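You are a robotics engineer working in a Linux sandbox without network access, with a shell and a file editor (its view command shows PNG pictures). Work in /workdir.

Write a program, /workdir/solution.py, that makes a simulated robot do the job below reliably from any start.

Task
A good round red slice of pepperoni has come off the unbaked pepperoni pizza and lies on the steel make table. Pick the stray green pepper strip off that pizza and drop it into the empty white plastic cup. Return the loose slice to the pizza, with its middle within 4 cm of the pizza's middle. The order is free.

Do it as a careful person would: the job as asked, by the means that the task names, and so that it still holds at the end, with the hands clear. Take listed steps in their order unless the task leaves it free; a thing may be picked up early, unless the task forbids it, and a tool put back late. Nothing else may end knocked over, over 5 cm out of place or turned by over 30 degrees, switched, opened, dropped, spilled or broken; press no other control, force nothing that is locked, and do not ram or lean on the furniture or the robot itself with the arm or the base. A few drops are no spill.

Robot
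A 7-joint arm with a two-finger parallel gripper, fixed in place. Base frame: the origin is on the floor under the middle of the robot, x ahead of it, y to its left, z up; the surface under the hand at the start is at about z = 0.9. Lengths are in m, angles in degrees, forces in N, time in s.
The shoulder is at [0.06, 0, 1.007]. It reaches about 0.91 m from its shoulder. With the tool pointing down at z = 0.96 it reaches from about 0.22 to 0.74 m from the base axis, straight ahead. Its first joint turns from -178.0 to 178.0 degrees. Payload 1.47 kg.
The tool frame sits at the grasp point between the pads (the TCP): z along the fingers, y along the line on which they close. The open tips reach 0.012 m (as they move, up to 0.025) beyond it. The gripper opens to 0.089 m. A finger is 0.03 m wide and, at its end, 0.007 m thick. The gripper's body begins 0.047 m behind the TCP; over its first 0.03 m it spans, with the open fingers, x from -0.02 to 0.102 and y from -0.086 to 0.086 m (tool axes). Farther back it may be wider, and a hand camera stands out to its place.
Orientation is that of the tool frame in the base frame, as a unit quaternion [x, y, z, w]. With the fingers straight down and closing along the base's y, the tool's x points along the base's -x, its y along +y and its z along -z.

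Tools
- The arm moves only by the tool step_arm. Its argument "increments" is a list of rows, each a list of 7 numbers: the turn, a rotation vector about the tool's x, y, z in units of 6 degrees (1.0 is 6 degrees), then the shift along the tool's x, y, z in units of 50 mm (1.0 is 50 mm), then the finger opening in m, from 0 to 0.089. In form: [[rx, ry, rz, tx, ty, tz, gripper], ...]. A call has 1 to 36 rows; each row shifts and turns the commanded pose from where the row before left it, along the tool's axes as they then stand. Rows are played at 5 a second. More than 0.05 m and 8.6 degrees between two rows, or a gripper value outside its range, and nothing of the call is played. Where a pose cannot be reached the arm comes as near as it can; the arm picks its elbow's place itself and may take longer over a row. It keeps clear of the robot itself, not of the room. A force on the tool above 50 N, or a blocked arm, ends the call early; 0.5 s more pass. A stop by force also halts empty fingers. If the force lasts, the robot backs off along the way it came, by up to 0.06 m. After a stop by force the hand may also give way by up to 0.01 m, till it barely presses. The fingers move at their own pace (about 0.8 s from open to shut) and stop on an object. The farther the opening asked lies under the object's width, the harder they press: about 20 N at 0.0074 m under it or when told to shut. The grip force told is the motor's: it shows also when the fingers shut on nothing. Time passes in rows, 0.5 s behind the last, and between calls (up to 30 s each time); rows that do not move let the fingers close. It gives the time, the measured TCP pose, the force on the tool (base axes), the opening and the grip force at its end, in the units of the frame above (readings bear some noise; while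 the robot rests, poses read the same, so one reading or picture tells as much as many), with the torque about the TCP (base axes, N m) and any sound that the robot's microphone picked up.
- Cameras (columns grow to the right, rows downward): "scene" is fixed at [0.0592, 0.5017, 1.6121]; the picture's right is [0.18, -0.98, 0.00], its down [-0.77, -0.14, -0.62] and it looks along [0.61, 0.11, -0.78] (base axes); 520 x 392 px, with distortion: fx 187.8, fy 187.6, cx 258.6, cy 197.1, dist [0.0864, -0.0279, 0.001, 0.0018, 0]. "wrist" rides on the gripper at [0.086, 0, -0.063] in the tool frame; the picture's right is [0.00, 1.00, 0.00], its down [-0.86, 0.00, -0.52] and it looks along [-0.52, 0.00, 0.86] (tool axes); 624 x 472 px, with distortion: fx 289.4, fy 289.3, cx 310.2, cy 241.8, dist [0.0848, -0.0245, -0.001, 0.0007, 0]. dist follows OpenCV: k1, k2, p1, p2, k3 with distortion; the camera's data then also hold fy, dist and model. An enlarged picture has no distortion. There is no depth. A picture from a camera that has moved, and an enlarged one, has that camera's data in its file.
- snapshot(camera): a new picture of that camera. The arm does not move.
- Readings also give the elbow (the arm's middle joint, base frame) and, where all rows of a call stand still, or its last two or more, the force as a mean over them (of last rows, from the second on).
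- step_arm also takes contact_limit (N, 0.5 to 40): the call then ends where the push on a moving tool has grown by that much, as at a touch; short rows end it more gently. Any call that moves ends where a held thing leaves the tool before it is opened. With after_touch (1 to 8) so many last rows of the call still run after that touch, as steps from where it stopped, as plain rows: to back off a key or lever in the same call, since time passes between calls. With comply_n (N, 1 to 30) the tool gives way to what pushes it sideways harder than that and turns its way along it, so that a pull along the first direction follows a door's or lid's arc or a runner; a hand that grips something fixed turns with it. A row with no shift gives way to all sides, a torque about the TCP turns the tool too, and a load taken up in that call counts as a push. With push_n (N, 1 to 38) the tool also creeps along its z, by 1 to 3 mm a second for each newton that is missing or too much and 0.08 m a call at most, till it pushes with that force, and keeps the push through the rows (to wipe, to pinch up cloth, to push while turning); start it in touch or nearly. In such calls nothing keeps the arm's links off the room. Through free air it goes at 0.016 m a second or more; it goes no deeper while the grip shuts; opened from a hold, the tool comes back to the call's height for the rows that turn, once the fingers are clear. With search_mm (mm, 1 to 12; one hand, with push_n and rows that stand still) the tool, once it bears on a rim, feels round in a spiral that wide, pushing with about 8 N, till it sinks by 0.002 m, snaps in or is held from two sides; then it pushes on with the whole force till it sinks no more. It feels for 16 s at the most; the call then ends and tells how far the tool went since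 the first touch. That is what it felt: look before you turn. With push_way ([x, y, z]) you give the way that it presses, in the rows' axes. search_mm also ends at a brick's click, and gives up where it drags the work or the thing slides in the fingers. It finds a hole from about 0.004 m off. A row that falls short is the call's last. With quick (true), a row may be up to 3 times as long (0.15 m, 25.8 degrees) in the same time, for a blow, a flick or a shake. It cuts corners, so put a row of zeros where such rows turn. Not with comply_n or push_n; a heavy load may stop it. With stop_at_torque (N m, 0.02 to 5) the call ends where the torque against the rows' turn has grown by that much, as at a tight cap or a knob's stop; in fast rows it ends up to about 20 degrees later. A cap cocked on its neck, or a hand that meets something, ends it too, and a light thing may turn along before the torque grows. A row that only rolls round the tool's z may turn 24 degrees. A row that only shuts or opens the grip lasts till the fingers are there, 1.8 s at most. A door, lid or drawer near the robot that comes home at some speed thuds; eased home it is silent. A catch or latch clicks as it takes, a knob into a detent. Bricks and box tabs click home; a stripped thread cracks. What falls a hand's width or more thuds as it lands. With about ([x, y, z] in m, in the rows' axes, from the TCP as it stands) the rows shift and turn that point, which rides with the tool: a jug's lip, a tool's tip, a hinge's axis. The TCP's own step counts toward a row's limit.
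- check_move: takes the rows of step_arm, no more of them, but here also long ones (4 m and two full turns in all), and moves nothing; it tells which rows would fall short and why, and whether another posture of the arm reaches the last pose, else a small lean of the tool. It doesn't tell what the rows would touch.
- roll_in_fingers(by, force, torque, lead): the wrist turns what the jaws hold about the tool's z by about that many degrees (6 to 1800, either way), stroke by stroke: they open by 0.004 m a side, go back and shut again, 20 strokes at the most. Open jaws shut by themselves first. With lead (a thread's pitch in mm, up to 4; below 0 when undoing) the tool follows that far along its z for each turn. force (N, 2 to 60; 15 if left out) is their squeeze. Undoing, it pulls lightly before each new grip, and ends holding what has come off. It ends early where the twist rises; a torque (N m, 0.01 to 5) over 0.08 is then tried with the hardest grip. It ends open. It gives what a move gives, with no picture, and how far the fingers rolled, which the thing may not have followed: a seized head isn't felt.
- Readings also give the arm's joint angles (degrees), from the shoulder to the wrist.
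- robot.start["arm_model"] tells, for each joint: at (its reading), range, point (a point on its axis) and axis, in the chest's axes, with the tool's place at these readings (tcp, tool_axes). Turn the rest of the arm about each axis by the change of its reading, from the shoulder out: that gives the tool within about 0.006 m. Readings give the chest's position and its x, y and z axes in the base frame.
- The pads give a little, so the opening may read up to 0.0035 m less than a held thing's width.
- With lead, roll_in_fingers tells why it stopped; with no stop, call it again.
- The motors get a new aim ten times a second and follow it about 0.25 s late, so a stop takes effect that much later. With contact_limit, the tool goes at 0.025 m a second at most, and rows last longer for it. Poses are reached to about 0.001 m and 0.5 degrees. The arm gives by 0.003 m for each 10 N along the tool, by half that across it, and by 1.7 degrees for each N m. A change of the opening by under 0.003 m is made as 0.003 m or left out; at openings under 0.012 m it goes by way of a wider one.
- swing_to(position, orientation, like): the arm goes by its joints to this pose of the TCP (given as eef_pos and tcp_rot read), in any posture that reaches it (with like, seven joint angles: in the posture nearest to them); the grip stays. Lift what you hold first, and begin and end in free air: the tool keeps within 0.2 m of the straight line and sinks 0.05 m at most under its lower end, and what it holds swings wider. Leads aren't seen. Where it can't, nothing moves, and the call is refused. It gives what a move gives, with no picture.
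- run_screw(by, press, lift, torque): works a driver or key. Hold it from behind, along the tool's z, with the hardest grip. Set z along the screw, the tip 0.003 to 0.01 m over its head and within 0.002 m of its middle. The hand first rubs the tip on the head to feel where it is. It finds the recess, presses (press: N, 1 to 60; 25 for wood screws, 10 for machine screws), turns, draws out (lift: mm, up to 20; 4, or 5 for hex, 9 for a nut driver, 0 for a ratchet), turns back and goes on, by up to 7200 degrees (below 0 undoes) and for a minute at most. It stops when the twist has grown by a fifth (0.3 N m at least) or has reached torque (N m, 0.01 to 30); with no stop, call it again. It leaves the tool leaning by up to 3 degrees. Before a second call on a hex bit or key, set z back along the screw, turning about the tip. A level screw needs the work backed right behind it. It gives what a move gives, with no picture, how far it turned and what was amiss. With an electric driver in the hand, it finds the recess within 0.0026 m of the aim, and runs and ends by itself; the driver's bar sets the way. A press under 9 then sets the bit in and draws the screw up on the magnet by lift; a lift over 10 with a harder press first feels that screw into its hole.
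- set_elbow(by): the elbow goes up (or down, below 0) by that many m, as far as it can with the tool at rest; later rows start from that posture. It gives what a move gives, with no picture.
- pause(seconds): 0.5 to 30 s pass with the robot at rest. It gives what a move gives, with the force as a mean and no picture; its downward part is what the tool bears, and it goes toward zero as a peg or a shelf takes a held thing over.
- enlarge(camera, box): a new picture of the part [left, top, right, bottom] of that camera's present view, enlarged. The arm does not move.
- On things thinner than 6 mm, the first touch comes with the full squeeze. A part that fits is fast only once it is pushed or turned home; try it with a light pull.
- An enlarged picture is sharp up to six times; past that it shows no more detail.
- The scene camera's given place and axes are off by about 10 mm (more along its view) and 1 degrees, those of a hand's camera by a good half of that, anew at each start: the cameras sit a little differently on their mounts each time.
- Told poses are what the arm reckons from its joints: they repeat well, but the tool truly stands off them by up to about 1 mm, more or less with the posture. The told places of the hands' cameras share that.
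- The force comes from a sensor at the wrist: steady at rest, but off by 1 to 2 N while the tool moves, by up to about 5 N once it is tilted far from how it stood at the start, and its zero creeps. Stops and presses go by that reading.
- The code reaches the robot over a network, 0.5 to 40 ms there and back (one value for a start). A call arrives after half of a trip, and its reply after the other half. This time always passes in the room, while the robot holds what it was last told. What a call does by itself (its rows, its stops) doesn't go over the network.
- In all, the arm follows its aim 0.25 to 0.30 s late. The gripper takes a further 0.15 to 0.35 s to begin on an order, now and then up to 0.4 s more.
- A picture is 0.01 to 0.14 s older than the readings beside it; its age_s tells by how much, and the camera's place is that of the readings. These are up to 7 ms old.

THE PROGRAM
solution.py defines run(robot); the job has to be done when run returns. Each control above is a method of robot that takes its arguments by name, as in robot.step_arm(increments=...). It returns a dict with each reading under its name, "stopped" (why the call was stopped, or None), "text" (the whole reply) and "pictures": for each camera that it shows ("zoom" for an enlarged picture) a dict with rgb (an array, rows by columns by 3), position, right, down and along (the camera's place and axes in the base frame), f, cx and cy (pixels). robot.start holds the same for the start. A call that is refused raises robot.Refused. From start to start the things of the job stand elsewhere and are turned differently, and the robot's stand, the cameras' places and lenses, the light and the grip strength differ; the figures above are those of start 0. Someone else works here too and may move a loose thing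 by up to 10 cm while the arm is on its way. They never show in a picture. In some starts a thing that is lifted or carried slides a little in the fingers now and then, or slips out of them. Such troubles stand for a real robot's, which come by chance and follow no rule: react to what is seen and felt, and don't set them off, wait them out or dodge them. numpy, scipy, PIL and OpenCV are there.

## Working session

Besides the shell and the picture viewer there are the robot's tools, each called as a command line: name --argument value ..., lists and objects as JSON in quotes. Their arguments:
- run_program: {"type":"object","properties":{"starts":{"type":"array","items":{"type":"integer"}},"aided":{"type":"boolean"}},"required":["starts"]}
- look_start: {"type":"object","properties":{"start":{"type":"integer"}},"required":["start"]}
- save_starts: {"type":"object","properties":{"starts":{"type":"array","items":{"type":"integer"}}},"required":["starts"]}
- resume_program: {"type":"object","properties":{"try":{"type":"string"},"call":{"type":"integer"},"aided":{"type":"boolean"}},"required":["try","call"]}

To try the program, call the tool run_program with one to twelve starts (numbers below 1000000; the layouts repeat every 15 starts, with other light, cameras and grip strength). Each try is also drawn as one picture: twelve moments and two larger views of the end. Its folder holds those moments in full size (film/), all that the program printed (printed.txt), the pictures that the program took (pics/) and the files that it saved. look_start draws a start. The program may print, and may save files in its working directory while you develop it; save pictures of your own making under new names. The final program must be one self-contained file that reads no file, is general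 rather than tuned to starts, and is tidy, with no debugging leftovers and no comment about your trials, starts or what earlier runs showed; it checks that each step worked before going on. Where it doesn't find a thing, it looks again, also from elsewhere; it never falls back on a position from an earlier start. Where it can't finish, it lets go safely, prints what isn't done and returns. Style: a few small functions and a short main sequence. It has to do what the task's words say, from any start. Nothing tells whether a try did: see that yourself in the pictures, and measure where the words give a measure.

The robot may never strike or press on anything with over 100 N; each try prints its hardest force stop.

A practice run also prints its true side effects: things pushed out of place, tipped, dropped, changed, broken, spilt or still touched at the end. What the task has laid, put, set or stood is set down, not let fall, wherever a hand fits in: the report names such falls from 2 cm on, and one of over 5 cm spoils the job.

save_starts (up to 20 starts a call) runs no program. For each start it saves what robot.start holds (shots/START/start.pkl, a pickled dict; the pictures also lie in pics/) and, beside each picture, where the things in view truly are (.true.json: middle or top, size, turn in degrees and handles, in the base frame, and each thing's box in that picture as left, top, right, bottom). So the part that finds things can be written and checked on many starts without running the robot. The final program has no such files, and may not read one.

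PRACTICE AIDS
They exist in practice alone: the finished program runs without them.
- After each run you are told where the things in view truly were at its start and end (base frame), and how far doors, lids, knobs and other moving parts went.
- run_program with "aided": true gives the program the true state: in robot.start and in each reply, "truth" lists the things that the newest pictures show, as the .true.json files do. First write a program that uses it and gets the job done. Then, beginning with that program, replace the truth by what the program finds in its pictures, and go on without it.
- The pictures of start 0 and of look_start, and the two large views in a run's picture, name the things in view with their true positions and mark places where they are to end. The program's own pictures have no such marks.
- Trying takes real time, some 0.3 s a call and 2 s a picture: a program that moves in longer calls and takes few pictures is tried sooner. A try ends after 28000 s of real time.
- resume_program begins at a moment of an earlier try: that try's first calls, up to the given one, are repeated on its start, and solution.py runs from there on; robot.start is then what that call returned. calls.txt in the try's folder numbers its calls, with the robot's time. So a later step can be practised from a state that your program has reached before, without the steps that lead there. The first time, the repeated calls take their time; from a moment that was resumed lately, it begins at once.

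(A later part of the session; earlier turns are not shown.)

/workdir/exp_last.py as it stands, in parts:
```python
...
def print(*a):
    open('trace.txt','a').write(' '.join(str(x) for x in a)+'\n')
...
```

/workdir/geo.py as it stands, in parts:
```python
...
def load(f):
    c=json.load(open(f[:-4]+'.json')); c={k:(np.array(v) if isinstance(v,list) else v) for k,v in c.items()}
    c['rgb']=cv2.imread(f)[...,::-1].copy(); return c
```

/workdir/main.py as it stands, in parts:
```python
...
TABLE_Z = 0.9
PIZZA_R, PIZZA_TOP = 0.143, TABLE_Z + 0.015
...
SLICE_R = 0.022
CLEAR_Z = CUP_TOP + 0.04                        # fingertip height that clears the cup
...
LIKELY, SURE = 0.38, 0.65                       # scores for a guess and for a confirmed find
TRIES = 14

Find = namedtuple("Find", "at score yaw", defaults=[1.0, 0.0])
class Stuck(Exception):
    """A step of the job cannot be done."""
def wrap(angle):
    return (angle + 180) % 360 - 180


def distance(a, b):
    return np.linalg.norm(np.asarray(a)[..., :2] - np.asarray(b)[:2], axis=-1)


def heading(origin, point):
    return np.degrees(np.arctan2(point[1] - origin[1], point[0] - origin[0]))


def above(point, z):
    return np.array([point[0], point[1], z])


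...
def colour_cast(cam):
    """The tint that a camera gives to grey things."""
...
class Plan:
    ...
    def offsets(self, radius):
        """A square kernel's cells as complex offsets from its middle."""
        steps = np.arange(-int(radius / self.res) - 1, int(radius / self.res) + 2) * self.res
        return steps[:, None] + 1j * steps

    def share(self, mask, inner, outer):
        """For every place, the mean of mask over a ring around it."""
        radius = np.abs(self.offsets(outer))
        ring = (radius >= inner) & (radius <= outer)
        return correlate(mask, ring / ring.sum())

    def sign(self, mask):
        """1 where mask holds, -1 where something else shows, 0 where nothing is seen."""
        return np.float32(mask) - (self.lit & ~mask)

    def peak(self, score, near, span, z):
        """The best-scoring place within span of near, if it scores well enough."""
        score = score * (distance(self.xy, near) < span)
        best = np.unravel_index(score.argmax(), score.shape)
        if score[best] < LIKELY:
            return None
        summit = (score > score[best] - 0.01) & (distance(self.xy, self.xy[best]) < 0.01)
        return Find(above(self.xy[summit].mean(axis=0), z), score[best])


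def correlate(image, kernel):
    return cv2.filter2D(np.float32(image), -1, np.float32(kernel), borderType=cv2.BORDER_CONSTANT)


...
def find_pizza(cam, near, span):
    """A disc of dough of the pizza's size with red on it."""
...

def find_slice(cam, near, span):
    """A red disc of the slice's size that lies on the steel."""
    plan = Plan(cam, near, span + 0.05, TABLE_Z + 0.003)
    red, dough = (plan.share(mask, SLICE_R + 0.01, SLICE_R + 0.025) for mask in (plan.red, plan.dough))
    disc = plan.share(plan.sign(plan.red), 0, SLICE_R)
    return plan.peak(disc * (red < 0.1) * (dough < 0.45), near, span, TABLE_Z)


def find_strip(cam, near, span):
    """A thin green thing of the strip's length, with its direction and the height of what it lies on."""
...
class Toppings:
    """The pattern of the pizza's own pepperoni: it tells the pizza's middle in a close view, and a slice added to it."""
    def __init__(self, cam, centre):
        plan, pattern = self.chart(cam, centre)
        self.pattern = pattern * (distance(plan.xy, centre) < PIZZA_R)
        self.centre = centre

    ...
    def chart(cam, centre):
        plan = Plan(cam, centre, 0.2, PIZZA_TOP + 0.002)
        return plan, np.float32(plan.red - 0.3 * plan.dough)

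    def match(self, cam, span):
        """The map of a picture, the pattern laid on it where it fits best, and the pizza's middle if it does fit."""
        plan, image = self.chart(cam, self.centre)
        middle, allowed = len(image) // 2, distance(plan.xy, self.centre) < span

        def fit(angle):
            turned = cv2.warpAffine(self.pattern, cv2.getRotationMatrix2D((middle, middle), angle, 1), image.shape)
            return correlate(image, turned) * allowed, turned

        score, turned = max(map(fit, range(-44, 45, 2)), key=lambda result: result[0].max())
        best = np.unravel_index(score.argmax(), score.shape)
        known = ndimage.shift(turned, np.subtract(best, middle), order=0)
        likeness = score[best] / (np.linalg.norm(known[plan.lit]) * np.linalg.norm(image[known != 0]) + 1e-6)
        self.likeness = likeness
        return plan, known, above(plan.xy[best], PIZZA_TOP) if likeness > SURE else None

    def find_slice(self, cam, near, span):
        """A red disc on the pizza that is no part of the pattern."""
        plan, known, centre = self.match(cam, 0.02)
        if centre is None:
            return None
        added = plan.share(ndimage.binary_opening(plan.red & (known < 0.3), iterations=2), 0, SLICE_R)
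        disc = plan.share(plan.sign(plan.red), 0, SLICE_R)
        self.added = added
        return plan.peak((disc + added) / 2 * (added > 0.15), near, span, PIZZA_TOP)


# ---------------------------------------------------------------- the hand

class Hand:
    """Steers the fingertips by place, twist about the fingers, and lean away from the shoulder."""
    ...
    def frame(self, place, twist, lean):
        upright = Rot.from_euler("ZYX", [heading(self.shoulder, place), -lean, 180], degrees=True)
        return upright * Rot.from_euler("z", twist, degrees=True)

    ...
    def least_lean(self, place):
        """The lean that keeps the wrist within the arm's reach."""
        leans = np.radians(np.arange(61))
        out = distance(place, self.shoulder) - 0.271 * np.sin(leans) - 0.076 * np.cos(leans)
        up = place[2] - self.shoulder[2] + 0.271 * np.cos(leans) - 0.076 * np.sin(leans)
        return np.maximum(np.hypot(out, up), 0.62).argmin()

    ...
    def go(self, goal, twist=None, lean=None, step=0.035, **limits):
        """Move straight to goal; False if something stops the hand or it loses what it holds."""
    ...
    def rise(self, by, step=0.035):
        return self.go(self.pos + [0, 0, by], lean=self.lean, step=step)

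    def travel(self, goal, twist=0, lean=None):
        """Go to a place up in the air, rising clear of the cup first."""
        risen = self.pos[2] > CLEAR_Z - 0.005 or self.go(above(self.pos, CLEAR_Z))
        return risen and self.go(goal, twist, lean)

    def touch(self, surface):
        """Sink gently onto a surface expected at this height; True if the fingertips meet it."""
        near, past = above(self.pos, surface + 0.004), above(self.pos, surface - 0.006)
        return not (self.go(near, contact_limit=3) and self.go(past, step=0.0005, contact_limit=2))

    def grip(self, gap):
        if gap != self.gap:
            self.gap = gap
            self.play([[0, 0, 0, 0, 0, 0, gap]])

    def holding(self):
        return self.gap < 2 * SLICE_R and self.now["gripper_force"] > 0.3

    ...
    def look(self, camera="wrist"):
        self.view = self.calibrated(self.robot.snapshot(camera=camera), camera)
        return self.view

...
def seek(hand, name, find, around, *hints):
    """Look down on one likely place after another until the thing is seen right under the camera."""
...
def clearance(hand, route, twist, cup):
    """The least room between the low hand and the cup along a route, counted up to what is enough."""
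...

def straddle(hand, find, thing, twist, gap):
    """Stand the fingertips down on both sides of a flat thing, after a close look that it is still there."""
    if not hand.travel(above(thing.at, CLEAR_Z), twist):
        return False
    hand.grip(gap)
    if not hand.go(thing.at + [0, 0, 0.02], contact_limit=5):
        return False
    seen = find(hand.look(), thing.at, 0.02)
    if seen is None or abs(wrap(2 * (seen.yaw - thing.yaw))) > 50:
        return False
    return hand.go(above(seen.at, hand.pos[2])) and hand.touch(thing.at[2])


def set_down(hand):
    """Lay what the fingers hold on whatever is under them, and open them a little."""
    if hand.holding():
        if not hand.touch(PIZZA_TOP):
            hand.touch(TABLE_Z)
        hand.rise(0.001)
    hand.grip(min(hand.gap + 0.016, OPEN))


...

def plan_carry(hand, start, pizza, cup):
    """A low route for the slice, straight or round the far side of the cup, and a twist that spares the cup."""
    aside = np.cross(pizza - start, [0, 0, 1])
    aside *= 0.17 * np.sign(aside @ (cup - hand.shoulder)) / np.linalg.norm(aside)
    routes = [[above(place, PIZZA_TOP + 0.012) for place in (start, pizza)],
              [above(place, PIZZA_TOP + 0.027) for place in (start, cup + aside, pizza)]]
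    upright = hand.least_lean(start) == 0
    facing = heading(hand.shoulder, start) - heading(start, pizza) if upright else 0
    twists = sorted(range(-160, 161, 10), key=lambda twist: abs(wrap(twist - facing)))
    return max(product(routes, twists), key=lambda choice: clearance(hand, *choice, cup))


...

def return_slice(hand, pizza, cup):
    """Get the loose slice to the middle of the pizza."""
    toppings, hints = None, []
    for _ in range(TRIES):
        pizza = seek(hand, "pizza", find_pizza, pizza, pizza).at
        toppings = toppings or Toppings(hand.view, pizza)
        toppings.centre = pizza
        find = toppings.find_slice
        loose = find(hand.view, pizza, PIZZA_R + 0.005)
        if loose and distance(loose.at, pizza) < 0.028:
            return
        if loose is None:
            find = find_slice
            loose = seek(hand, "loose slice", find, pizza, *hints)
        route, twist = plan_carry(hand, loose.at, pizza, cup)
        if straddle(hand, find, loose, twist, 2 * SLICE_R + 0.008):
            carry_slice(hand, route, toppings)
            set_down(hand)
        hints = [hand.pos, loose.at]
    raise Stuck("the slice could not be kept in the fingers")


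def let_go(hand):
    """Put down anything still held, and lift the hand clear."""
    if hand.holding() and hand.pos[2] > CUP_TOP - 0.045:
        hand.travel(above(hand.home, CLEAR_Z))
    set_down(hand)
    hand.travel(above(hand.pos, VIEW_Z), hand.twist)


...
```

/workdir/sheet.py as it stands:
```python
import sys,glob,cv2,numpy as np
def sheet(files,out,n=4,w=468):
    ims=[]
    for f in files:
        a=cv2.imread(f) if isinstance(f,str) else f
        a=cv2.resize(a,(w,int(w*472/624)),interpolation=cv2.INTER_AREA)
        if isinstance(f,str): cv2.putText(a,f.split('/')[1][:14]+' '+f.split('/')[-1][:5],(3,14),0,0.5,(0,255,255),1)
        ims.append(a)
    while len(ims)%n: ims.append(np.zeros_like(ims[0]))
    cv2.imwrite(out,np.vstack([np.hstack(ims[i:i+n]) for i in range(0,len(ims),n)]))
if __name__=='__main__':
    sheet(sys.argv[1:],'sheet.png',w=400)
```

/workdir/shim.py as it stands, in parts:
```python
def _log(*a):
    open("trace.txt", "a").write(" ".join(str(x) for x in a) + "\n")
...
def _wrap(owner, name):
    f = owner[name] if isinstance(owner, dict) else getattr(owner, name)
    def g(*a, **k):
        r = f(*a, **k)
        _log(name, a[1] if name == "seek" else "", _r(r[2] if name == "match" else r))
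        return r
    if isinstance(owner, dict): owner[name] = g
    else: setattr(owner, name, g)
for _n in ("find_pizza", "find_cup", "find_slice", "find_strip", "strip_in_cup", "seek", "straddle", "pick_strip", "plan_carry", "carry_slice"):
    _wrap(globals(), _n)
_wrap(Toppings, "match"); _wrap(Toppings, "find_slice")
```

```bash
cd /workdir && python3 - <<'E'
s=open('main.py').read()
def rep(a,b):
    global s
    assert s.count(a)==1,(s.count(a),a)
    s=s.replace(a,b)
rep('''(distance(self.xy, self.xy[best]) < 0.01)''','''(distance(self.xy, self.xy[best]) < 0.03)''')
rep('''def find_slice(cam, near, span):
    """A red disc of the slice's size that lies on the steel."""''','''def find_bare_slice(cam, near, span):
    """A red disc of the slice's size that lies on the bare steel."""''')
rep('''pattern * (distance(plan.xy, centre) < PIZZA_R)''','''pattern * (distance(plan.xy, centre) < PIZZA_R - 0.01)''')
rep('''        self.likeness = likeness
''','')
a=s.index('    def find_slice(self, cam, near, span):'); b=s.index('# ---------------------------------------------------------------- the hand')
s=s[:a]+'''    def find_added(self, cam, near, span):
        """Red on the pizza or against its edge that is no part of the pattern, with the height at which it rests."""
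        plan, known, centre = self.match(cam, 0.02)
        if centre is None:
            return None
        added = plan.share(ndimage.binary_opening(plan.red & (known < 0.3), iterations=2), 0, SLICE_R)
        disc = plan.share(plan.sign(plan.red), 0, SLICE_R)
        possible = (added > 0.15) & (distance(plan.xy, centre) < PIZZA_R + 0.03)
        seen = plan.peak((1 + added + disc / 2) / 2.4 * possible, near, span + 0.015, PIZZA_TOP + 0.002)
        if seen is None:
            return None
        ray = seen.at - cam["position"]
        place = seen.at + ray / ray[2] * (min(near[2], PIZZA_TOP) - PIZZA_TOP)
        rest = np.interp(distance(place, centre), [PIZZA_R, PIZZA_R + 0.024], [PIZZA_TOP, TABLE_Z])
        return Find(above(place, rest), seen.score)

    def find_slice(self, cam, near, span):
        """The loose slice, wherever it lies."""
        bare = find_bare_slice(cam, near, span)
        if bare and distance(bare.at, self.centre) > PIZZA_R + 0.024:
            return bare
        return self.find_added(cam, near, span)


'''+s[b:]
rep('''    def touch(self, surface):
        """Sink gently onto a surface expected at this height; True if the fingertips meet it."""
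        near, past = above(self.pos, surface + 0.004), above(self.pos, surface - 0.006)
''','''    def touch(self):
        """Sink gently onto the pizza or the steel; True if the fingertips meet something."""
        near, past = above(self.pos, PIZZA_TOP + 0.005), above(self.pos, TABLE_Z - 0.008)
''')
rep('''def straddle(hand, find, thing, twist, gap):''','''def straddle(hand, find, thing, twist, gap, shift=0):''')
rep('''hand.go(above(seen.at, hand.pos[2])) and hand.touch(thing.at[2])''','''hand.go(above(seen.at + shift, hand.pos[2])) and hand.touch()''')
rep('''        if not hand.touch(PIZZA_TOP):
            hand.touch(TABLE_Z)
''','''        hand.touch()
''')
rep('''def plan_carry(hand, start, pizza, cup):''','''def plan_carry(hand, start, pizza, cup, turn):''')
rep('''heading(start, pizza) if upright else 0''','''heading(start, pizza) + turn if upright else 0''')
a=s.index('def return_slice'); b=s.index('def let_go')
s=s[:a]+'''def return_slice(hand, pizza, cup):
    """Get the loose slice to the middle of the pizza, turning the hand another way when tries fail."""
    toppings, hints = None, []
    for turn in np.resize([0, 0, 180, 30, 0, -30], TRIES):
        pizza = seek(hand, "pizza", find_pizza, pizza, pizza).at
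        toppings = toppings or Toppings(hand.view, pizza)
        toppings.centre = pizza
        laid = toppings.find_added(hand.view, pizza, 0.2)
        if laid and distance(laid.at, pizza) < 0.028:
            return
        loose = seek(hand, "loose slice", toppings.find_slice, pizza, *([laid.at] if laid else []), *hints)
        route, twist = plan_carry(hand, loose.at, pizza, cup, turn)
        leaning = TABLE_Z < loose.at[2] < PIZZA_TOP
        off_crust = leaning * 0.006 * (loose.at - pizza) / distance(loose.at, pizza)
        if straddle(hand, toppings.find_slice, loose, twist, 2 * SLICE_R + 0.008, off_crust):
            carry_slice(hand, route, toppings)
            set_down(hand)
        hints = [hand.pos, loose.at]
    raise Stuck("the slice could not be kept in the fingers")


'''+s[b:]
open('main.py','w').write(s)
t=open('shim.py').read().replace('"find_slice", "find_strip"','"find_strip"').replace('_wrap(Toppings, "match"); ','_wrap(Toppings, "find_added"); ')
open('shim.py','w').write(t)
E
cat > force_edge.py <<'E'

_carry = carry_slice
_RS = [0.150, 0.160, 0.146, 0.168, 0.155, 0.138, 0.10, 0.175]
def carry_slice(hand, route, toppings):
    if not _RS: return _carry(hand, route, toppings)
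    hand.grip(0.040)
    ok = hand.rise(route[0][2] - hand.pos[2], step=0.005) and hand.holding()
    _log("LIFT", ok)
    if not ok: return
    r = _RS.pop(0); c = toppings.centre; a = np.radians(-55 + 8 * (len(_RS) % 4))
    hand.go(above(c + r * np.array([np.cos(a), np.sin(a), 0]), route[0][2]), step=0.02)
    _log("RELEASE", r, hand.holding())
    hand.grip(0.056)
TRIES = 24
E
cat main.py shim.py force_edge.py > solution.py
```

```text
(no output)
```

run_program --starts '[30,23,28]'

```text
start 30: the program ran to its end; ended at 803 s after 424 calls; force stops 0; side effects: none; picture: runs/014_start30/film.png
truly, at the start (base frame, m): green pepper strip middle [0.301, 0.428, 0.916], turned -51.0 degrees; cheese cup middle [0.653, 0.349, 0.945], turned 40.0 degrees; pepperoni slice middle [0.488, 0.194, 0.901], turned 86.0 degrees; unbaked pepperoni pizza middle [0.305, 0.503, 0.909], turned 20.0 degrees; pizza screen middle [0.305, 0.503, 0.902], turned -45.0 degrees
truly, at the end (base frame, m): cheese cup middle [0.653, 0.349, 0.945], turned 40.0 degrees; pepperoni slice middle [0.368, 0.418, 0.915], turned 138.0 degrees; unbaked pepperoni pizza middle [0.305, 0.505, 0.909], turned 21.0 degrees; pizza screen middle [0.305, 0.504, 0.902], turned -44.0 degrees; infrared thermometer middle [0.614, 0.581, 0.916], turned 155.0 degrees; make table right drawer middle [0.361, 0.361, 0.764], slid to 0.0 (shut 0.0, open 0.343); infrared thermometer button middle [0.623, 0.6, 0.935], slid to -0.0 (shut 0.0, open 0.002)
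truly, parts that move: make table right drawer slides from 0 (shut) to 343 (open) mm: 0 at the start, 0 to 0 on the way, 0 at the end; infrared thermometer button slides from 0 (shut) to 2 (open) mm: -0 at the start, -0 to -0 on the way, -0 at the end; ticket print button slides from 0 (shut) to 2 (open) mm: -0 at the start, -0 to -0 on the way, -0 at the end; takeaway wing box lid turns from 0 (shut) to 150 (open) degrees: -0 at the start, -0 to -0 on the way, -0 at the end; ticket printer lid turns from 0 (shut) to 88 (open) degrees: -0 at the start, -0 to -0 on the way, -0 at the end
Not done: the slice is not in the middle of the pizza (the slice could not be kept in the fingers).

start 23: the program ran to its end; ended at 788 s after 431 calls; force stops 0; side effects: none; picture: runs/014_start23/film.png
truly, at the start (base frame, m): green pepper strip middle [0.257, 0.344, 0.916], turned -51.0 degrees; cheese cup middle [0.675, 0.222, 0.945], turned -18.0 degrees; pepperoni slice middle [0.496, 0.085, 0.901], turned 110.0 degrees; unbaked pepperoni pizza middle [0.261, 0.418, 0.909], turned 20.0 degrees; pizza screen middle [0.261, 0.418, 0.902], turned -45.0 degrees
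truly, at the end (base frame, m): cheese cup middle [0.675, 0.222, 0.945], turned -18.0 degrees; pepperoni slice middle [0.328, 0.34, 0.915], turned 147.0 degrees; unbaked pepperoni pizza middle [0.261, 0.417, 0.909], turned 20.0 degrees; pizza screen middle [0.263, 0.418, 0.902], turned -44.0 degrees; infrared thermometer middle [0.57, 0.496, 0.916], turned 155.0 degrees; infrared thermometer button middle [0.579, 0.515, 0.935], slid to -0.0 (shut 0.0, open 0.002)
truly, parts that move: make table right drawer slides from 0 (shut) to 343 (open) mm: 0 at the start, 0 to 0 on the way, 0 at the end; infrared thermometer button slides from 0 (shut) to 2 (open) mm: -0 at the start, -0 to -0 on the way, -0 at the end; takeaway wing box lid turns from 0 (shut) to 150 (open) degrees: -0 at the start, -0 to -0 on the way, -0 at the end; ticket print button slides from 0 (shut) to 2 (open) mm: -0 at the start, -0 to -0 on the way, -0 at the end; probe thermometer button slides from 0 (shut) to 2 (open) mm: -0 at the start, -0 to -0 on the way, -0 at the end
Not done: the slice is not in the middle of the pizza (the slice could not be kept in the fingers).

start 28: the program ran to its end; ended at 788 s after 436 calls; force stops 0; side effects: none; picture: runs/014_start28/film.png
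truly, at the start (base frame, m): green pepper strip middle [0.157, 0.515, 0.916], turned -51.0 degrees; cheese cup middle [0.496, 0.482, 0.945], turned 25.0 degrees; pepperoni slice middle [0.323, 0.247, 0.901], turned -28.0 degrees; unbaked pepperoni pizza middle [0.16, 0.589, 0.909], turned 20.0 degrees
truly, at the end (base frame, m): cheese cup middle [0.496, 0.482, 0.945], turned 25.0 degrees; pepperoni slice middle [0.219, 0.497, 0.913], turned -12.0 degrees; unbaked pepperoni pizza middle [0.16, 0.589, 0.909], turned 20.0 degrees; pizza screen middle [0.161, 0.59, 0.902], turned -45.0 degrees; infrared thermometer middle [0.47, 0.667, 0.916], turned 155.0 degrees; make table right drawer middle [0.29, 0.432, 0.764], slid to 0.0 (shut 0.0, open 0.343); infrared thermometer button middle [0.478, 0.686, 0.935], slid to -0.0 (shut 0.0, open 0.002)
truly, parts that move: infrared thermometer button slides from 0 (shut) to 2 (open) mm: -0 at the start, -0 to -0 on the way, -0 at the end; make table right drawer slides from 0 (shut) to 343 (open) mm: 0 at the start, 0 to 0 on the way, 0 at the end; ticket print button slides from 0 (shut) to 2 (open) mm: -0 at the start, -0 to -0 on the way, -0 at the end; make table left drawer slides from 0 (shut) to 343 (open) mm: 0 at the start, 0 to 0 on the way, 0 at the end; takeaway wing box lid turns from 0 (shut) to 150 (open) degrees: -0 at the start, -0 to -0 on the way, -0 at the end
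Not done: the slice is not in the middle of the pizza (the slice could not be kept in the fingers).
```

```bash
cd /workdir && cat > ev2.py <<'E'
import sys,glob,re,numpy as np
for d in sorted(glob.glob(f'runs/{sys.argv[1]}_*')):
    out=[];pz=None;prev=''
    for l in open(d+'/trace.txt'):
        if l.startswith('seek pizza'): pz=np.array(eval(l[l.index('['):l.index(']')+1]))
        if l.startswith('seek loose'):
            p=np.array(eval(l[l.index('['):l.index(']')+1])); out.append('r%.0f(%s)'%(np.linalg.norm((p-pz)[:2])*1000,l.split()[-2]))
        if l.startswith('straddle'): out.append('S'+l.split()[-1][0]+'z%.0f'%(float(prev.split(']')[0].split(',')[-1])*1000-900) if prev.startswith('  t') else 'S'+l.split()[-1][0])
        if l.startswith('LIFT'): out.append('L'+l.split()[-1][0])
        if l.startswith('RELEASE'): out.append('\n   rel'+l.split()[1]+l.split()[2][0])
        prev=l
    print(d,' '.join(out))
E
python3 ev2.py 014
```

```text
runs/014_start23 STz16 r407(s0.92) STz-1 LT 
   rel0.15T r147(s0.93) STz11 LF r147(s0.93) STz3 LT 
   rel0.16T r164(s0.95) STz3 LF r165(s0.96) STz-1 LT 
   rel0.146T r137(s0.79) STz13 LF r152(s0.94) STz3 LT 
   rel0.168T r164(s0.96) STz-1 LT 
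   rel0.155T r147(s0.93) STz3 LT 
   rel0.138T r153(s0.94) STz11 LF r156(s0.95) STz-1 LT 
   rel0.1T r96(s0.89) STz14 LF r98(s0.89) STz14 LF r98(s0.88) STz14 LF r98(s0.88) STz14 LF r98(s0.89) STz14 LF r100(s0.91) STz14 LF r99(s0.91) STz14 LF r100(s0.91) STz13 LF r101(s0.90) STz13 LF r100(s0.90) STz14 LF r101(s0.91) STz13 LF r101(s0.91) STz14 LF r102(s0.91) STz14 LF
runs/014_start28 STz15 r377(s0.82) STz-1 LT 
   rel0.15T r147(s0.90) STz2 LT 
   rel0.16T r160(s0.92) STz-1 LT 
   rel0.146T r148(s0.89) STz10 LF r151(s0.90) STz2 LT 
   rel0.168T r169(s0.89) STz9 LF r169(s0.90) STz-1 LF r173(s0.86) STz-1 LT 
   rel0.155F r152(s0.92) STz2 LF r156(s0.93) STz10 LF r158(s0.91) STz-1 LT 
   rel0.138T r133(s0.78) STz13 LF r134(s0.78) STz10 LT 
   rel0.1T r102(s0.90) STz13 LF r103(s0.91) STz13 LF r103(s0.91) STz13 LF r102(s0.93) STz13 LF r102(s0.94) STz13 LF r105(s0.96) STz13 LF r104(s0.97) STz13 LF r106(s0.97) STz13 LF r107(s0.97) STz13 LF r107(s0.96) STz13 LF r108(s0.95) STz13 LF
runs/014_start30 STz14 r360(s0.94) STz-2 LT 
   rel0.15T r145(s0.93) STz10 LF r154(s0.95) SF r152(s0.95) STz10 LF r156(s0.96) STz-2 LT 
   rel0.16F r172(s0.95) STz2 LF r173(s0.96) STz-2 LT 
   rel0.146T r149(s0.94) STz2 LT 
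   rel0.168T r164(s0.96) STz-2 LT 
   rel0.155T r150(s0.95) STz9 LF r153(s0.96) STz2 LT 
   rel0.138T r152(s0.95) STz10 LF r156(s0.96) STz-2 LT 
   rel0.1T r101(s0.93) STz12 LF r101(s0.95) STz13 LF r102(s0.94) STz12 LF r102(s0.95) STz12 LF r102(s0.96) STz12 LF r105(s0.97) STz12 LF r104(s0.95) STz12 LF r104(s0.97) STz12 LF r105(s0.97) STz12 LF r104(s0.97) STz12 LF r106(s0.98) STz12 LF
```

```bash
cd /workdir && for s in 23 30; do awk '/RELEASE 0.1 /{f=1} f' runs/014_start$s/trace.txt | grep -B2 -A2 "^straddle" | cut -c1-110 | sed -n 1,18p; done; python3 sheet.py $(ls runs/014_start23/pics/*wrist.png | tail -4) $(ls runs/014_start28/pics/*wrist.png | tail -4); python3 - <<'E'
import json
for t in json.load(open('shots/0/pics/000_scene.true.json'))['things']:
    if 'pizza' in t['name'] or 'slice' in t['name'] or 'strip' in t['name']: print(t)
E
```

```text
  t442 n1 [0.3274, 0.3463, 0.9198] tw-110 l0 g52.1/52.0 f0.1 Fz0.0 
  t445 n57 [0.3273, 0.346, 0.9138] tw-110 l-0 g52.1/52.0 f0.0 Fz1.0 stopped in row 15: the force on the tool
straddle  True
  t446 n1 [0.3273, 0.3465, 0.9149] tw-110 l-0 g40.3/40.0 f0.5 Fz2.4 
  t448 n3 [0.3273, 0.3457, 0.9271] tw-110 l-0 g40.1/40.0 f0.0 Fz0.0 
--
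  t470 n1 [0.3287, 0.3462, 0.92] tw-80 l0 g52.1/52.0 f0.0 Fz0.4 
  t474 n57 [0.3289, 0.3463, 0.9136] tw-80 l-0 g52.1/52.0 f0.1 Fz1.2 stopped in row 17: the force on the tool
straddle  True
  t475 n1 [0.3293, 0.3464, 0.9147] tw-80 l-0 g40.3/40.0 f1.0 Fz2.9 
  t476 n3 [0.3288, 0.3465, 0.9265] tw-80 l-0 g40.1/40.0 f0.1 Fz-0.1 
--
  t498 n1 [0.3294, 0.3463, 0.919] tw-80 l0 g52.1/52.0 f0.0 Fz0.1 
  t502 n57 [0.3297, 0.3463, 0.9136] tw-80 l-0 g52.1/52.0 f0.0 Fz1.1 stopped in row 16: the force on the tool
straddle  True
  t503 n1 [0.3297, 0.3464, 0.9147] tw-80 l-0 g40.3/40.0 f1.2 Fz2.9 
  t504 n3 [0.3294, 0.346, 0.9266] tw-80 l-0 g40.1/40.0 f0.0 Fz0.1 
--
  t506 n1 [0.3734, 0.4301, 0.9196] tw-80 l0 g51.9/52.0 f0.0 Fz0.5 
  t511 n57 [0.3739, 0.4304, 0.9123] tw-80 l-0 g51.9/52.0 f0.5 Fz1.2 stopped in row 20: the force on the tool
straddle  True
  t512 n1 [0.3738, 0.4303, 0.9134] tw-80 l-0 g40.6/40.0 f1.1 Fz2.6 
  t514 n3 [0.3734, 0.43, 0.9266] tw-80 l-0 g40.2/40.0 f0.1 Fz0.1 
--
  t536 n1 [0.3739, 0.4294, 0.9196] tw100 l0 g51.9/52.0 f0.0 Fz0.2 
  t540 n57 [0.3739, 0.4287, 0.9126] tw100 l0 g51.9/52.0 f0.3 Fz0.5 stopped in row 17: the force on the tool
straddle  True
  t541 n1 [0.3738, 0.4291, 0.9137] tw100 l0 g40.2/40.0 f0.3 Fz2.6 
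  t542 n3 [0.3735, 0.4286, 0.927] tw100 l0 g40.2/40.0 f0.1 Fz-0.2 
--
  t564 n1 [0.3726, 0.4287, 0.9195] tw-50 l0 g51.9/52.0 f0.1 Fz0.2 
  t569 n57 [0.3727, 0.4286, 0.9121] tw-50 l0 g51.9/52.0 f0.1 Fz1.2 stopped in row 20: the force on the tool
straddle  True
  t570 n1 [0.373, 0.4289, 0.9137] tw-50 l0 g40.2/40.0 f2.0 Fz2.7 
  t571 n3 [0.3726, 0.4287, 0.9269] tw-50 l0 g39.8/40.0 f0.0 Fz-0.1 
--
{'name': 'green pepper strip', 'centre': [0.301, 0.428, 0.916], 'size': [0.058, 0.017, 0.008], 'yaw': -51.0, 'tilt': 0, 'foot_top_z': [0.912, 0.92], 'box': [288, 265, 303, 276]}
{'name': 'pepperoni slice', 'centre': [0.488, 0.194, 0.901], 'size': [0.044, 0.044, 0.003], 'yaw': 86.0, 'tilt': 0, 'foot_top_z': [0.9, 0.903], 'box': [350, 229, 362, 239]}
{'name': 'unbaked pepperoni pizza', 'centre': [0.305, 0.503, 0.909], 'size': [0.286, 0.286, 0.011], 'yaw': 20.0, 'tilt': 0, 'foot_top_z': [0.904, 0.915], 'box': [233, 229, 315, 315]}
{'name': 'pizza screen', 'centre': [0.305, 0.503, 0.902], 'size': [0.305, 0.305, 0.004], 'yaw': -45.0, 'tilt': 0, 'foot_top_z': [0.9, 0.904], 'box': [231, 228, 318, 317]}
```

View /workdir/sheet.png

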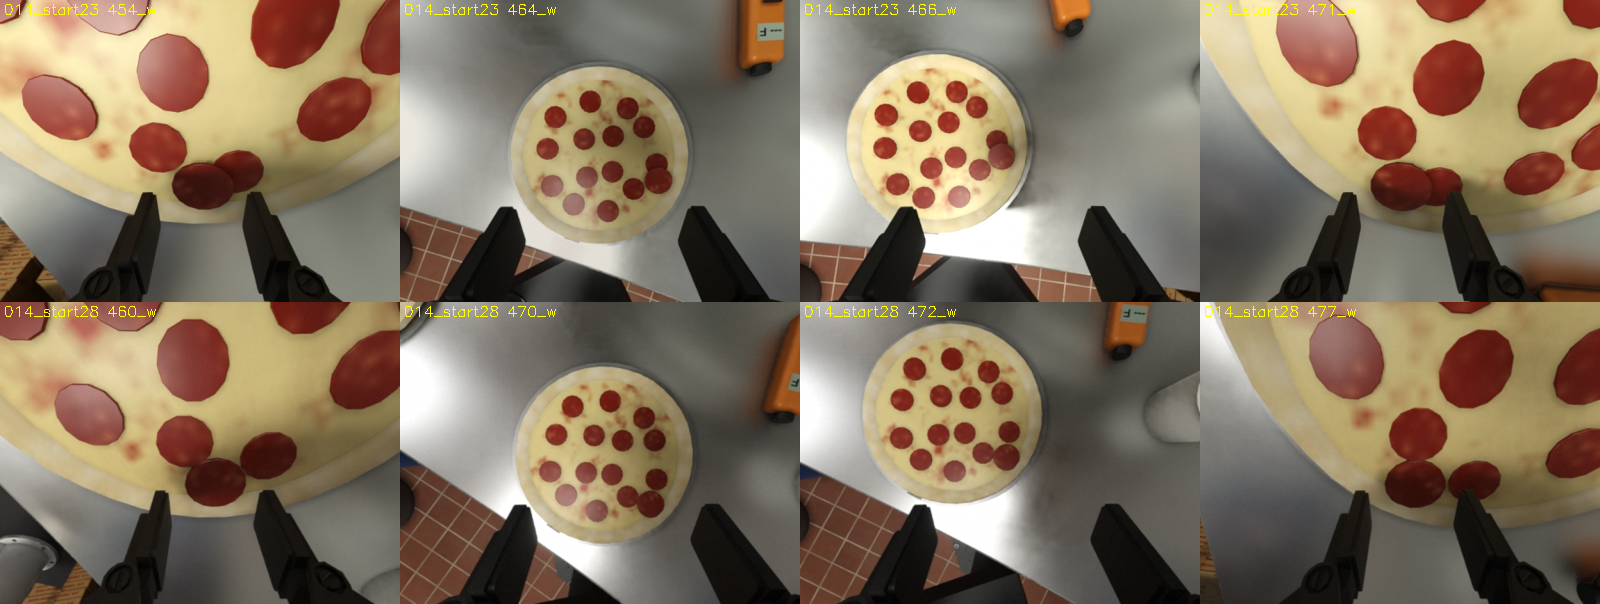

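```bash
cd /workdir && cat > t5.py <<'E'
from main import *; from geo import load; import glob
F=sorted(glob.glob('runs/014_start23/pics/*wrist.png')); w0=load(F[0]); cast=colour_cast(w0)
for f in F[7:12]:
    c=load(f); c['cast']=cast; p=find_pizza(c,np.array([0.261,0.418,0]),0.05)
    if p and p.score>0.7 and find_strip(c,p.at,0.15) is None: break
top=Toppings(c,p.at); red=ndimage.binary_opening(top.pattern>0.5,iterations=6); plan,_=top.chart(c,p.at)
off=plan.offsets(0.045); out=[]
for hw,shifts in((0.015,[0]),(0.015,[0,-.006,.006]),(0.013,[0,-.007,.007])):
    best=np.full(red.shape,1e9)
    for a in range(0,180,10):
        o=off*np.exp(1j*np.radians(a))
        for s in shifts:
            k=(abs(o.real-s)<hw)&(abs(o.imag)>0.019)&(abs(o.imag)<0.034)
            best=np.minimum(best,correlate(red,k))
    inside=distance(plan.xy,p.at); m=(inside<0.14)&(inside>0.028); free=best<3
    ontop=ndimage.binary_erosion(red,iterations=2)
    print(hw,shifts,'free',free[m].mean(),'free or centre on a topping',(free|ontop)[m].mean())
    im=np.zeros(red.shape+(3,),np.uint8); im[...,2]=red*200; im[...,1]=(free&m)*150; im[...,0]=(~free&m)*255; out.append(im)
cv2.imwrite('sheet.png',np.hstack(out))
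E
python3 t5.py
```

```text
0.015 [0] free 0.6009140922556073 free or centre on a topping 0.6657130765975455
0.015 [0, -0.006, 0.006] free 0.6984680490901396 free or centre on a topping 0.745272958104105
0.013 [0, -0.007, 0.007] free 0.7825645366060093 free or centre on a topping 0.8179263647905205
```

View /workdir/sheet.png

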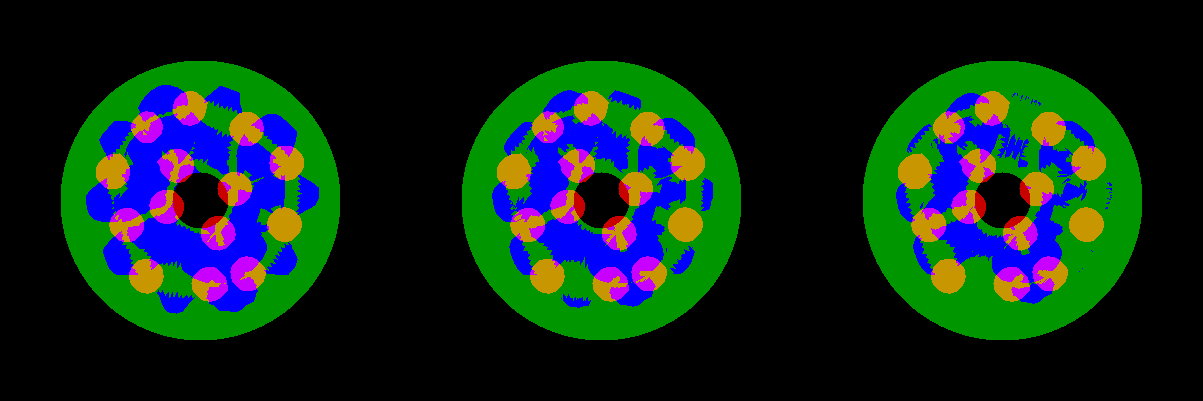

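```bash
cd /workdir && python3 - <<'E'
s=open('main.py').read()
def rep(a,b):
    global s
    assert s.count(a)==1,(s.count(a),a)
    s=s.replace(a,b)
rep('''    def find_slice(self, cam, near, span):
        """The loose slice, wherever it lies."""''','''    def raised(self, cam, place):
        """The square millimetres of the pizza that stand higher than a slice lying at place."""
        plan, known, centre = self.match(cam, 0.02)
        if centre is None:
            return np.empty((0, 2))
        if place[2] < PIZZA_TOP:
            return plan.xy[distance(plan.xy, centre) < PIZZA_R]
        return plan.xy[ndimage.binary_opening(known > 0.5, iterations=6)]

    def find_slice(self, cam, near, span):
        """The loose slice, wherever it lies."""''')
a=s.index('def plan_carry'); b=s.index('def carry_slice')
s=s[:a]+'''def plan_route(hand, start, pizza, cup):
    """A low route for the slice: straight if the hand can pass the cup, else round the cup's far side."""
    aside = np.cross(pizza - start, [0, 0, 1])
    aside *= 0.17 * np.sign(aside @ (cup - hand.shoulder)) / np.linalg.norm(aside)
    routes = [[above(place, PIZZA_TOP + 0.012) for place in (start, pizza)],
              [above(place, PIZZA_TOP + 0.027) for place in (start, cup + aside, pizza)]]
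    return max(routes, key=lambda route: max(clearance(hand, route, twist, cup) for twist in TWISTS))


def plan_pinch(hand, route, cup, raised, failed):
    """A twist and a shift of aim that spare the cup, keep the tips off raised places and differ from failed tries."""
    start = route[0]
    facing = heading(hand.shoulder, start) - heading(start, route[-1]) if hand.least_lean(start) == 0 else 0
    room = {twist: clearance(hand, route, twist, cup) for twist in TWISTS}

    def cost(choice):
        twist, shift = choice
        x, y = ((raised - start[:2]) @ hand.frame(start, twist, 0).as_matrix()[:2, :2]).T
        underfoot = np.sum((np.abs(x - shift) < 0.015) & (np.abs(np.abs(y) - SLICE_R - 0.0045) < 0.008))
        repeats = sum(distance(place, start) < 0.02 and abs(twist - tried) < 25 for place, tried in failed)
        return -room[twist], underfoot + 30 * repeats + 1000 * abs(shift) + abs(wrap(twist - facing)) / 30

    twist, shift = min(product(TWISTS, (0, -0.006, 0.006)), key=cost)
    return twist, hand.frame(start, twist, 0).apply([shift, 0, 0])


'''+s[b:]
rep('''TRIES = 14
''','''TWISTS = range(-160, 161, 10)
TRIES = 14
''')
a=s.index('def return_slice'); b=s.index('def let_go')
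s=s[:a]+'''def return_slice(hand, pizza, cup):
    """Get the loose slice to the middle of the pizza."""
    toppings, hints, failed = None, [], []
    for _ in range(TRIES):
        pizza = seek(hand, "pizza", find_pizza, pizza, pizza).at
        toppings = toppings or Toppings(hand.view, pizza)
        toppings.centre = pizza
        laid = toppings.find_added(hand.view, pizza, 0.2)
        if laid and distance(laid.at, pizza) < 0.028:
            return
        loose = seek(hand, "loose slice", toppings.find_slice, pizza, *([laid.at] if laid else []), *hints)
        route = plan_route(hand, loose.at, pizza, cup)
        twist, shift = plan_pinch(hand, route, cup, toppings.raised(hand.view, loose.at), failed)
        if straddle(hand, toppings.find_slice, loose, twist, 2 * SLICE_R + 0.008, shift):
            carry_slice(hand, route, toppings)
            set_down(hand)
        hints = [hand.pos, loose.at]
        failed.append((loose.at, twist))
    raise Stuck("the slice could not be kept in the fingers")


'''+s[b:]
open('main.py','w').write(s)
t=open('shim.py').read().replace('"plan_carry"','"plan_pinch"')
open('shim.py','w').write(t)
E
cat > force_top.py <<'E'

_carry = carry_slice
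_S = dict(n=0, fails=0, rng=None)
def _truth(hand):
    t = [t for t in hand.now.get("truth", []) if t["name"] == "pepperoni slice"]
    return (round(t[0]["centre"][2] * 1000 - 900), t[0]["tilt"]) if t else None
_pp = plan_pinch
def plan_pinch(hand, route, cup, raised, failed):
    tw, sh = _pp(hand, route, cup, raised, failed[len(failed) - _S["fails"]:])
    x, y = ((raised - (route[0] + sh)[:2]) @ hand.frame(route[0], tw, 0).as_matrix()[:2, :2]).T
    _log("UNDER", np.sum((np.abs(x) < 0.015) & (np.abs(np.abs(y) - SLICE_R - 0.0045) < 0.008)), *(_truth(hand) or ()))
    return tw, sh
def carry_slice(hand, route, toppings):
    _S["rng"] = _S["rng"] or np.random.default_rng(int(hand.home[0] * 1e5))
    if _S["n"] >= 9: return _carry(hand, route, toppings)
    hand.grip(0.040)
    ok = hand.rise(route[0][2] - hand.pos[2], step=0.005) and hand.holding()
    _log("LIFT", ok)
    _S["fails"] = 0 if ok else _S["fails"] + 1
    if _S["fails"] > 6: raise Stuck("test")
    if not ok: return
    _S["n"] += 1
    r = _S["rng"].uniform(0.036, 0.135); c = toppings.centre; a = np.radians(_S["rng"].uniform(-90, -10))
    hand.go(above(c + r * np.array([np.cos(a), np.sin(a), 0]), route[0][2]), step=0.02)
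    _log("RELEASE", round(r, 3), hand.holding())
    hand.grip(0.056)
TRIES = 40
E
cat main.py shim.py force_top.py > solution.py
python3 - <<'E'
s=open('/workdir/ev2.py').read()
s=s.replace("out.append('r%.0f(%s)'%(np.linalg.norm((p-pz)[:2])*1000,l.split()[-2]))","out.append('r%.0f'%(np.linalg.norm((p-pz)[:2])*1000))\n        if l.startswith('UNDER'): out.append('u'+'/'.join(l.split()[1:]))")
s=s.replace("'\\n   rel'+l.split()[1]+l.split()[2][0]","'|'")
open('/workdir/ev2.py','w').write(s)
E
```

```text
(no output)
```

run_program --starts '[22,23,24,27]' --aided true

```text
start 22: the program ran to its end; ended at 550 s after 305 calls; force stops 0; side effects: none; picture: runs/015_start22/film.png
truly, at the start (base frame, m): green pepper strip middle [0.321, 0.421, 0.916], turned -51.0 degrees; cheese cup middle [0.51, 0.146, 0.945], turned -138.0 degrees; pepperoni slice middle [0.582, 0.271, 0.901], turned 12.0 degrees; unbaked pepperoni pizza middle [0.325, 0.496, 0.909], turned 20.0 degrees; pizza screen middle [0.325, 0.496, 0.902], turned -45.0 degrees
truly, at the end (base frame, m): cheese cup middle [0.51, 0.146, 0.945], turned -138.0 degrees; pepperoni slice middle [0.371, 0.467, 0.915], turned 38.0 degrees; unbaked pepperoni pizza middle [0.324, 0.497, 0.909], turned 20.0 degrees; pizza screen middle [0.325, 0.496, 0.902], turned -45.0 degrees; infrared thermometer middle [0.634, 0.573, 0.916], turned 155.0 degrees
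truly, parts that move: make table right drawer slides from 0 (shut) to 343 (open) mm: 0 at the start, 0 to 0 on the way, 0 at the end; infrared thermometer button slides from 0 (shut) to 2 (open) mm: -0 at the start, -0 to -0 on the way, -0 at the end; takeaway wing box lid turns from 0 (shut) to 150 (open) degrees: -0 at the start, -0 to -0 on the way, -0 at the end
Not done: the slice is not in the middle of the pizza (test).

start 23: the program ran to its end; ended at 327 s after 177 calls; force stops 0; side effects: none; picture: runs/015_start23/film.png
truly, at the start (base frame, m): green pepper strip middle [0.257, 0.344, 0.916], turned -51.0 degrees; cheese cup middle [0.675, 0.222, 0.945], turned -18.0 degrees; pepperoni slice middle [0.496, 0.085, 0.901], turned 110.0 degrees; unbaked pepperoni pizza middle [0.261, 0.418, 0.909], turned 20.0 degrees; pizza screen middle [0.261, 0.418, 0.902], turned -45.0 degrees
truly, at the end (base frame, m): cheese cup middle [0.675, 0.222, 0.945], turned -18.0 degrees; pepperoni slice middle [0.314, 0.401, 0.915], turned 159.0 degrees; unbaked pepperoni pizza middle [0.26, 0.417, 0.909], turned 20.0 degrees; pizza screen middle [0.261, 0.418, 0.902], turned -45.0 degrees; infrared thermometer button middle [0.579, 0.515, 0.935], slid to -0.0 (shut 0.0, open 0.002); infrared thermometer middle [0.57, 0.496, 0.916], turned 155.0 degrees; sauce spreading ladle middle [0.254, 0.804, 0.915], turned -37.0 degrees
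truly, parts that move: make table right drawer slides from 0 (shut) to 343 (open) mm: 0 at the start, 0 to 0 on the way, 0 at the end; infrared thermometer button slides from 0 (shut) to 2 (open) mm: -0 at the start, -0 to -0 on the way, -0 at the end; takeaway wing box lid turns from 0 (shut) to 150 (open) degrees: -0 at the start, -0 to -0 on the way, -0 at the end; ticket print button slides from 0 (shut) to 2 (open) mm: -0 at the start, -0 to -0 on the way, -0 at the end; probe thermometer button slides from 0 (shut) to 2 (open) mm: -0 at the start, -0 to -0 on the way, -0 at the end
Not done: the slice is not in the middle of the pizza (test).

start 24: the program ran to its end; ended at 457 s after 250 calls; force stops 0; side effects: none; picture: runs/015_start24/film.png
truly, at the start (base frame, m): green pepper strip middle [0.288, 0.384, 0.916], turned -51.0 degrees; cheese cup middle [0.644, 0.213, 0.945], turned -98.0 degrees; pepperoni slice middle [0.478, 0.06, 0.901], turned 65.0 degrees; unbaked pepperoni pizza middle [0.291, 0.458, 0.909], turned 20.0 degrees
truly, at the end (base frame, m): pepperoni slice middle [0.339, 0.429, 0.915], turned 120.0 degrees; unbaked pepperoni pizza middle [0.289, 0.46, 0.909], turned 19.0 degrees; pizza screen middle [0.291, 0.458, 0.902], turned -45.0 degrees; infrared thermometer middle [0.6, 0.536, 0.916], turned 155.0 degrees; infrared thermometer button middle [0.609, 0.555, 0.935], slid to -0.0 (shut 0.0, open 0.002); make table right drawer middle [0.326, 0.397, 0.764], slid to 0.0 (shut 0.0, open 0.343)
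truly, parts that move: make table right drawer slides from 0 (shut) to 343 (open) mm: 0 at the start, 0 to 0 on the way, 0 at the end; infrared thermometer button slides from 0 (shut) to 2 (open) mm: -0 at the start, -0 to -0 on the way, -0 at the end; takeaway wing box lid turns from 0 (shut) to 150 (open) degrees: -0 at the start, -0 to -0 on the way, -0 at the end; ticket printer lid turns from 0 (shut) to 88 (open) degrees: -0 at the start, -0 to -0 on the way, -0 at the end
Not done: the slice is not in the middle of the pizza (test).

start 27: the program ran to its end; ended at 325 s after 179 calls; force stops 0; side effects: none; picture: runs/015_start27/film.png
truly, at the start (base frame, m): green pepper strip middle [0.224, 0.377, 0.916], turned -51.0 degrees; cheese cup middle [0.54, 0.125, 0.945], turned -133.0 degrees; pepperoni slice middle [0.461, 0.247, 0.901], turned 127.0 degrees; unbaked pepperoni pizza middle [0.228, 0.451, 0.909], turned 20.0 degrees; pizza screen middle [0.228, 0.451, 0.902], turned -45.0 degrees
truly, at the end (base frame, m): cheese cup middle [0.54, 0.125, 0.945], turned -133.0 degrees; pepperoni slice middle [0.271, 0.432, 0.913], turned 166.0 degrees; unbaked pepperoni pizza middle [0.226, 0.452, 0.909], turned 20.0 degrees; pizza screen middle [0.228, 0.451, 0.902], turned -45.0 degrees; infrared thermometer button middle [0.546, 0.548, 0.935], slid to -0.0 (shut 0.0, open 0.002); infrared thermometer middle [0.537, 0.529, 0.916], turned 155.0 degrees; sauce spreading ladle middle [0.221, 0.837, 0.915], turned -37.0 degrees
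truly, parts that move: make table right drawer slides from 0 (shut) to 343 (open) mm: 0 at the start, 0 to 0 on the way, 0 at the end; infrared thermometer button slides from 0 (shut) to 2 (open) mm: -0 at the start, -0 to -0 on the way, -0 at the end; takeaway wing box lid turns from 0 (shut) to 150 (open) degrees: -0 at the start, -0 to -0 on the way, -0 at the end
Not done: the slice is not in the middle of the pizza (test).
```

```bash
cd /workdir && python3 ev2.py 015
```

```text
runs/015_start22 STz14 r339 u0/1/0 STz-2 LT | r112 u0/13/0 STz10 LT | r69 u82/16/7 STz12 LF r69 u84/16/0 STz13 LT | r86 u0/16/7 STz10 LT | r87 u0/16/6 STz10 LT | r85 u0/16/6 STz10 LT | r124 u0/13/0 STz10 LT | r63 u13/15/4 STz13 LT | r55 u79/15/4 STz12 LF r55 u84/16/6 STz12 LF r55 u84/15/4 STz12 LF r55 u80/15/4 STz12 LF r54 u92/15/4 STz12 LF r55 u80/15/4 STz12 LF r55 u110/15/4 STz13 LF
runs/015_start23 STz16 r406 u0/1/0 STz-1 LT | r36 u14/16/7 STz14 LT | r51 u112/15/4 STz14 LF r52 u122/15/4 STz14 LF r53 u99/15/4 STz14 LF r55 u84/15/4 STz14 LF r54 u79/15/4 STz14 LF r54 u96/15/4 STz14 LF r54 u181/15/4 STz14 LF
runs/015_start24 STz15 r440 u0/1/0 STz-2 LT | r124 u0/13/0 STz13 LF r125 u0/13/0 STz11 LT | r98 u0/16/7 STz10 LT | r86 u0/16/0 STz10 LT | r71 u11/16/0 STz10 LT | r60 u36/15/4 STz13 LF r61 u46/15/4 STz13 LF r60 u58/15/4 STz13 LF r59 u40/15/4 STz13 LF r59 u46/15/4 STz13 LF r60 u86/15/4 STz14 LF r59 u55/15/4 STz13 LF
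runs/015_start27 STz15 r308 u0/1/0 STz-1 LT | r83 u0/16/0 STz10 LT | r48 u87/15/4 STz14 LF r47 u83/15/4 STz13 LF r47 u92/13/0 STz13 LF r47 u77/13/0 STz13 LF r48 u77/13/0 STz12 LF r48 u92/13/0 STz13 LF r48 u82/13/0 STz13 LF
```

```bash
cd /workdir && cat > force_drag.py <<'E'

def _tr(hand):
    hand.look()
    T = {t["name"]: t for t in hand.robot.snapshot(camera="wrist")["truth"]}
    s, p = T["pepperoni slice"], T["unbaked pepperoni pizza"]
    return np.array(s["centre"]), s["tilt"], np.array(p["centre"])
def _pinch(hand, at, tw):
    hand.travel(above(at, CLEAR_Z), tw); hand.grip(0.052); hand.go(above(at, 0.925)); hand.touch(); hand.grip(0.040)
    return hand.rise(0.927 - hand.pos[2], step=0.005) and hand.holding()
def run(robot):
    hand = Hand(robot); rng = np.random.default_rng(int(hand.home[0] * 1e5))
    T = {t["name"]: t for t in robot.start["truth"]}
    s, p = np.array(T["pepperoni slice"]["centre"]), np.array(T["unbaked pepperoni pizza"]["centre"])
    for i in range(6):
        for k in range(4):
            if _pinch(hand, s, -100 + 30 * k * (i > 0)): break
            hand.grip(0.056); hand.rise(0.03); s, _, p = _tr(hand)
        else:
            _log("RES stuck"); return
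        r, a = rng.uniform(0.046, 0.06), np.radians(rng.uniform(-40, -15))
        hand.go(above(p + r * np.array([np.cos(a), np.sin(a), 0]), 0.927), step=0.02); hand.grip(0.056); hand.rise(0.03)
        s, tilt, p = _tr(hand); msg = f"RES r{distance(s,p)*1000:.0f} z{s[2]*1000-900:.0f} t{tilt}"
        if distance(s, p) < 0.1:
            for k in range(3):
                p0 = p
                hand.grip(0.006); hand.go(above(s, 0.93)); hand.touch(); f0 = hand.now["force"][2]
                hand.go(hand.pos - [0, 0, 0.0005])
                ok = hand.go(above(p, hand.pos[2]), step=0.004, contact_limit=4); f = hand.now["force"]
                hand.rise(0.03); hand.grip(0.056)
                s, tilt, p = _tr(hand)
                msg += f" -> r{distance(s,p)*1000:.0f} z{s[2]*1000-900:.0f} t{tilt} pz{distance(p,p0)*1000:.0f} {ok} F{f0} {f}"
                if distance(s, p) < 0.03: break
        _log(msg)
E
cat main.py shim.py force_drag.py > solution.py
```

```text
(no output)
```

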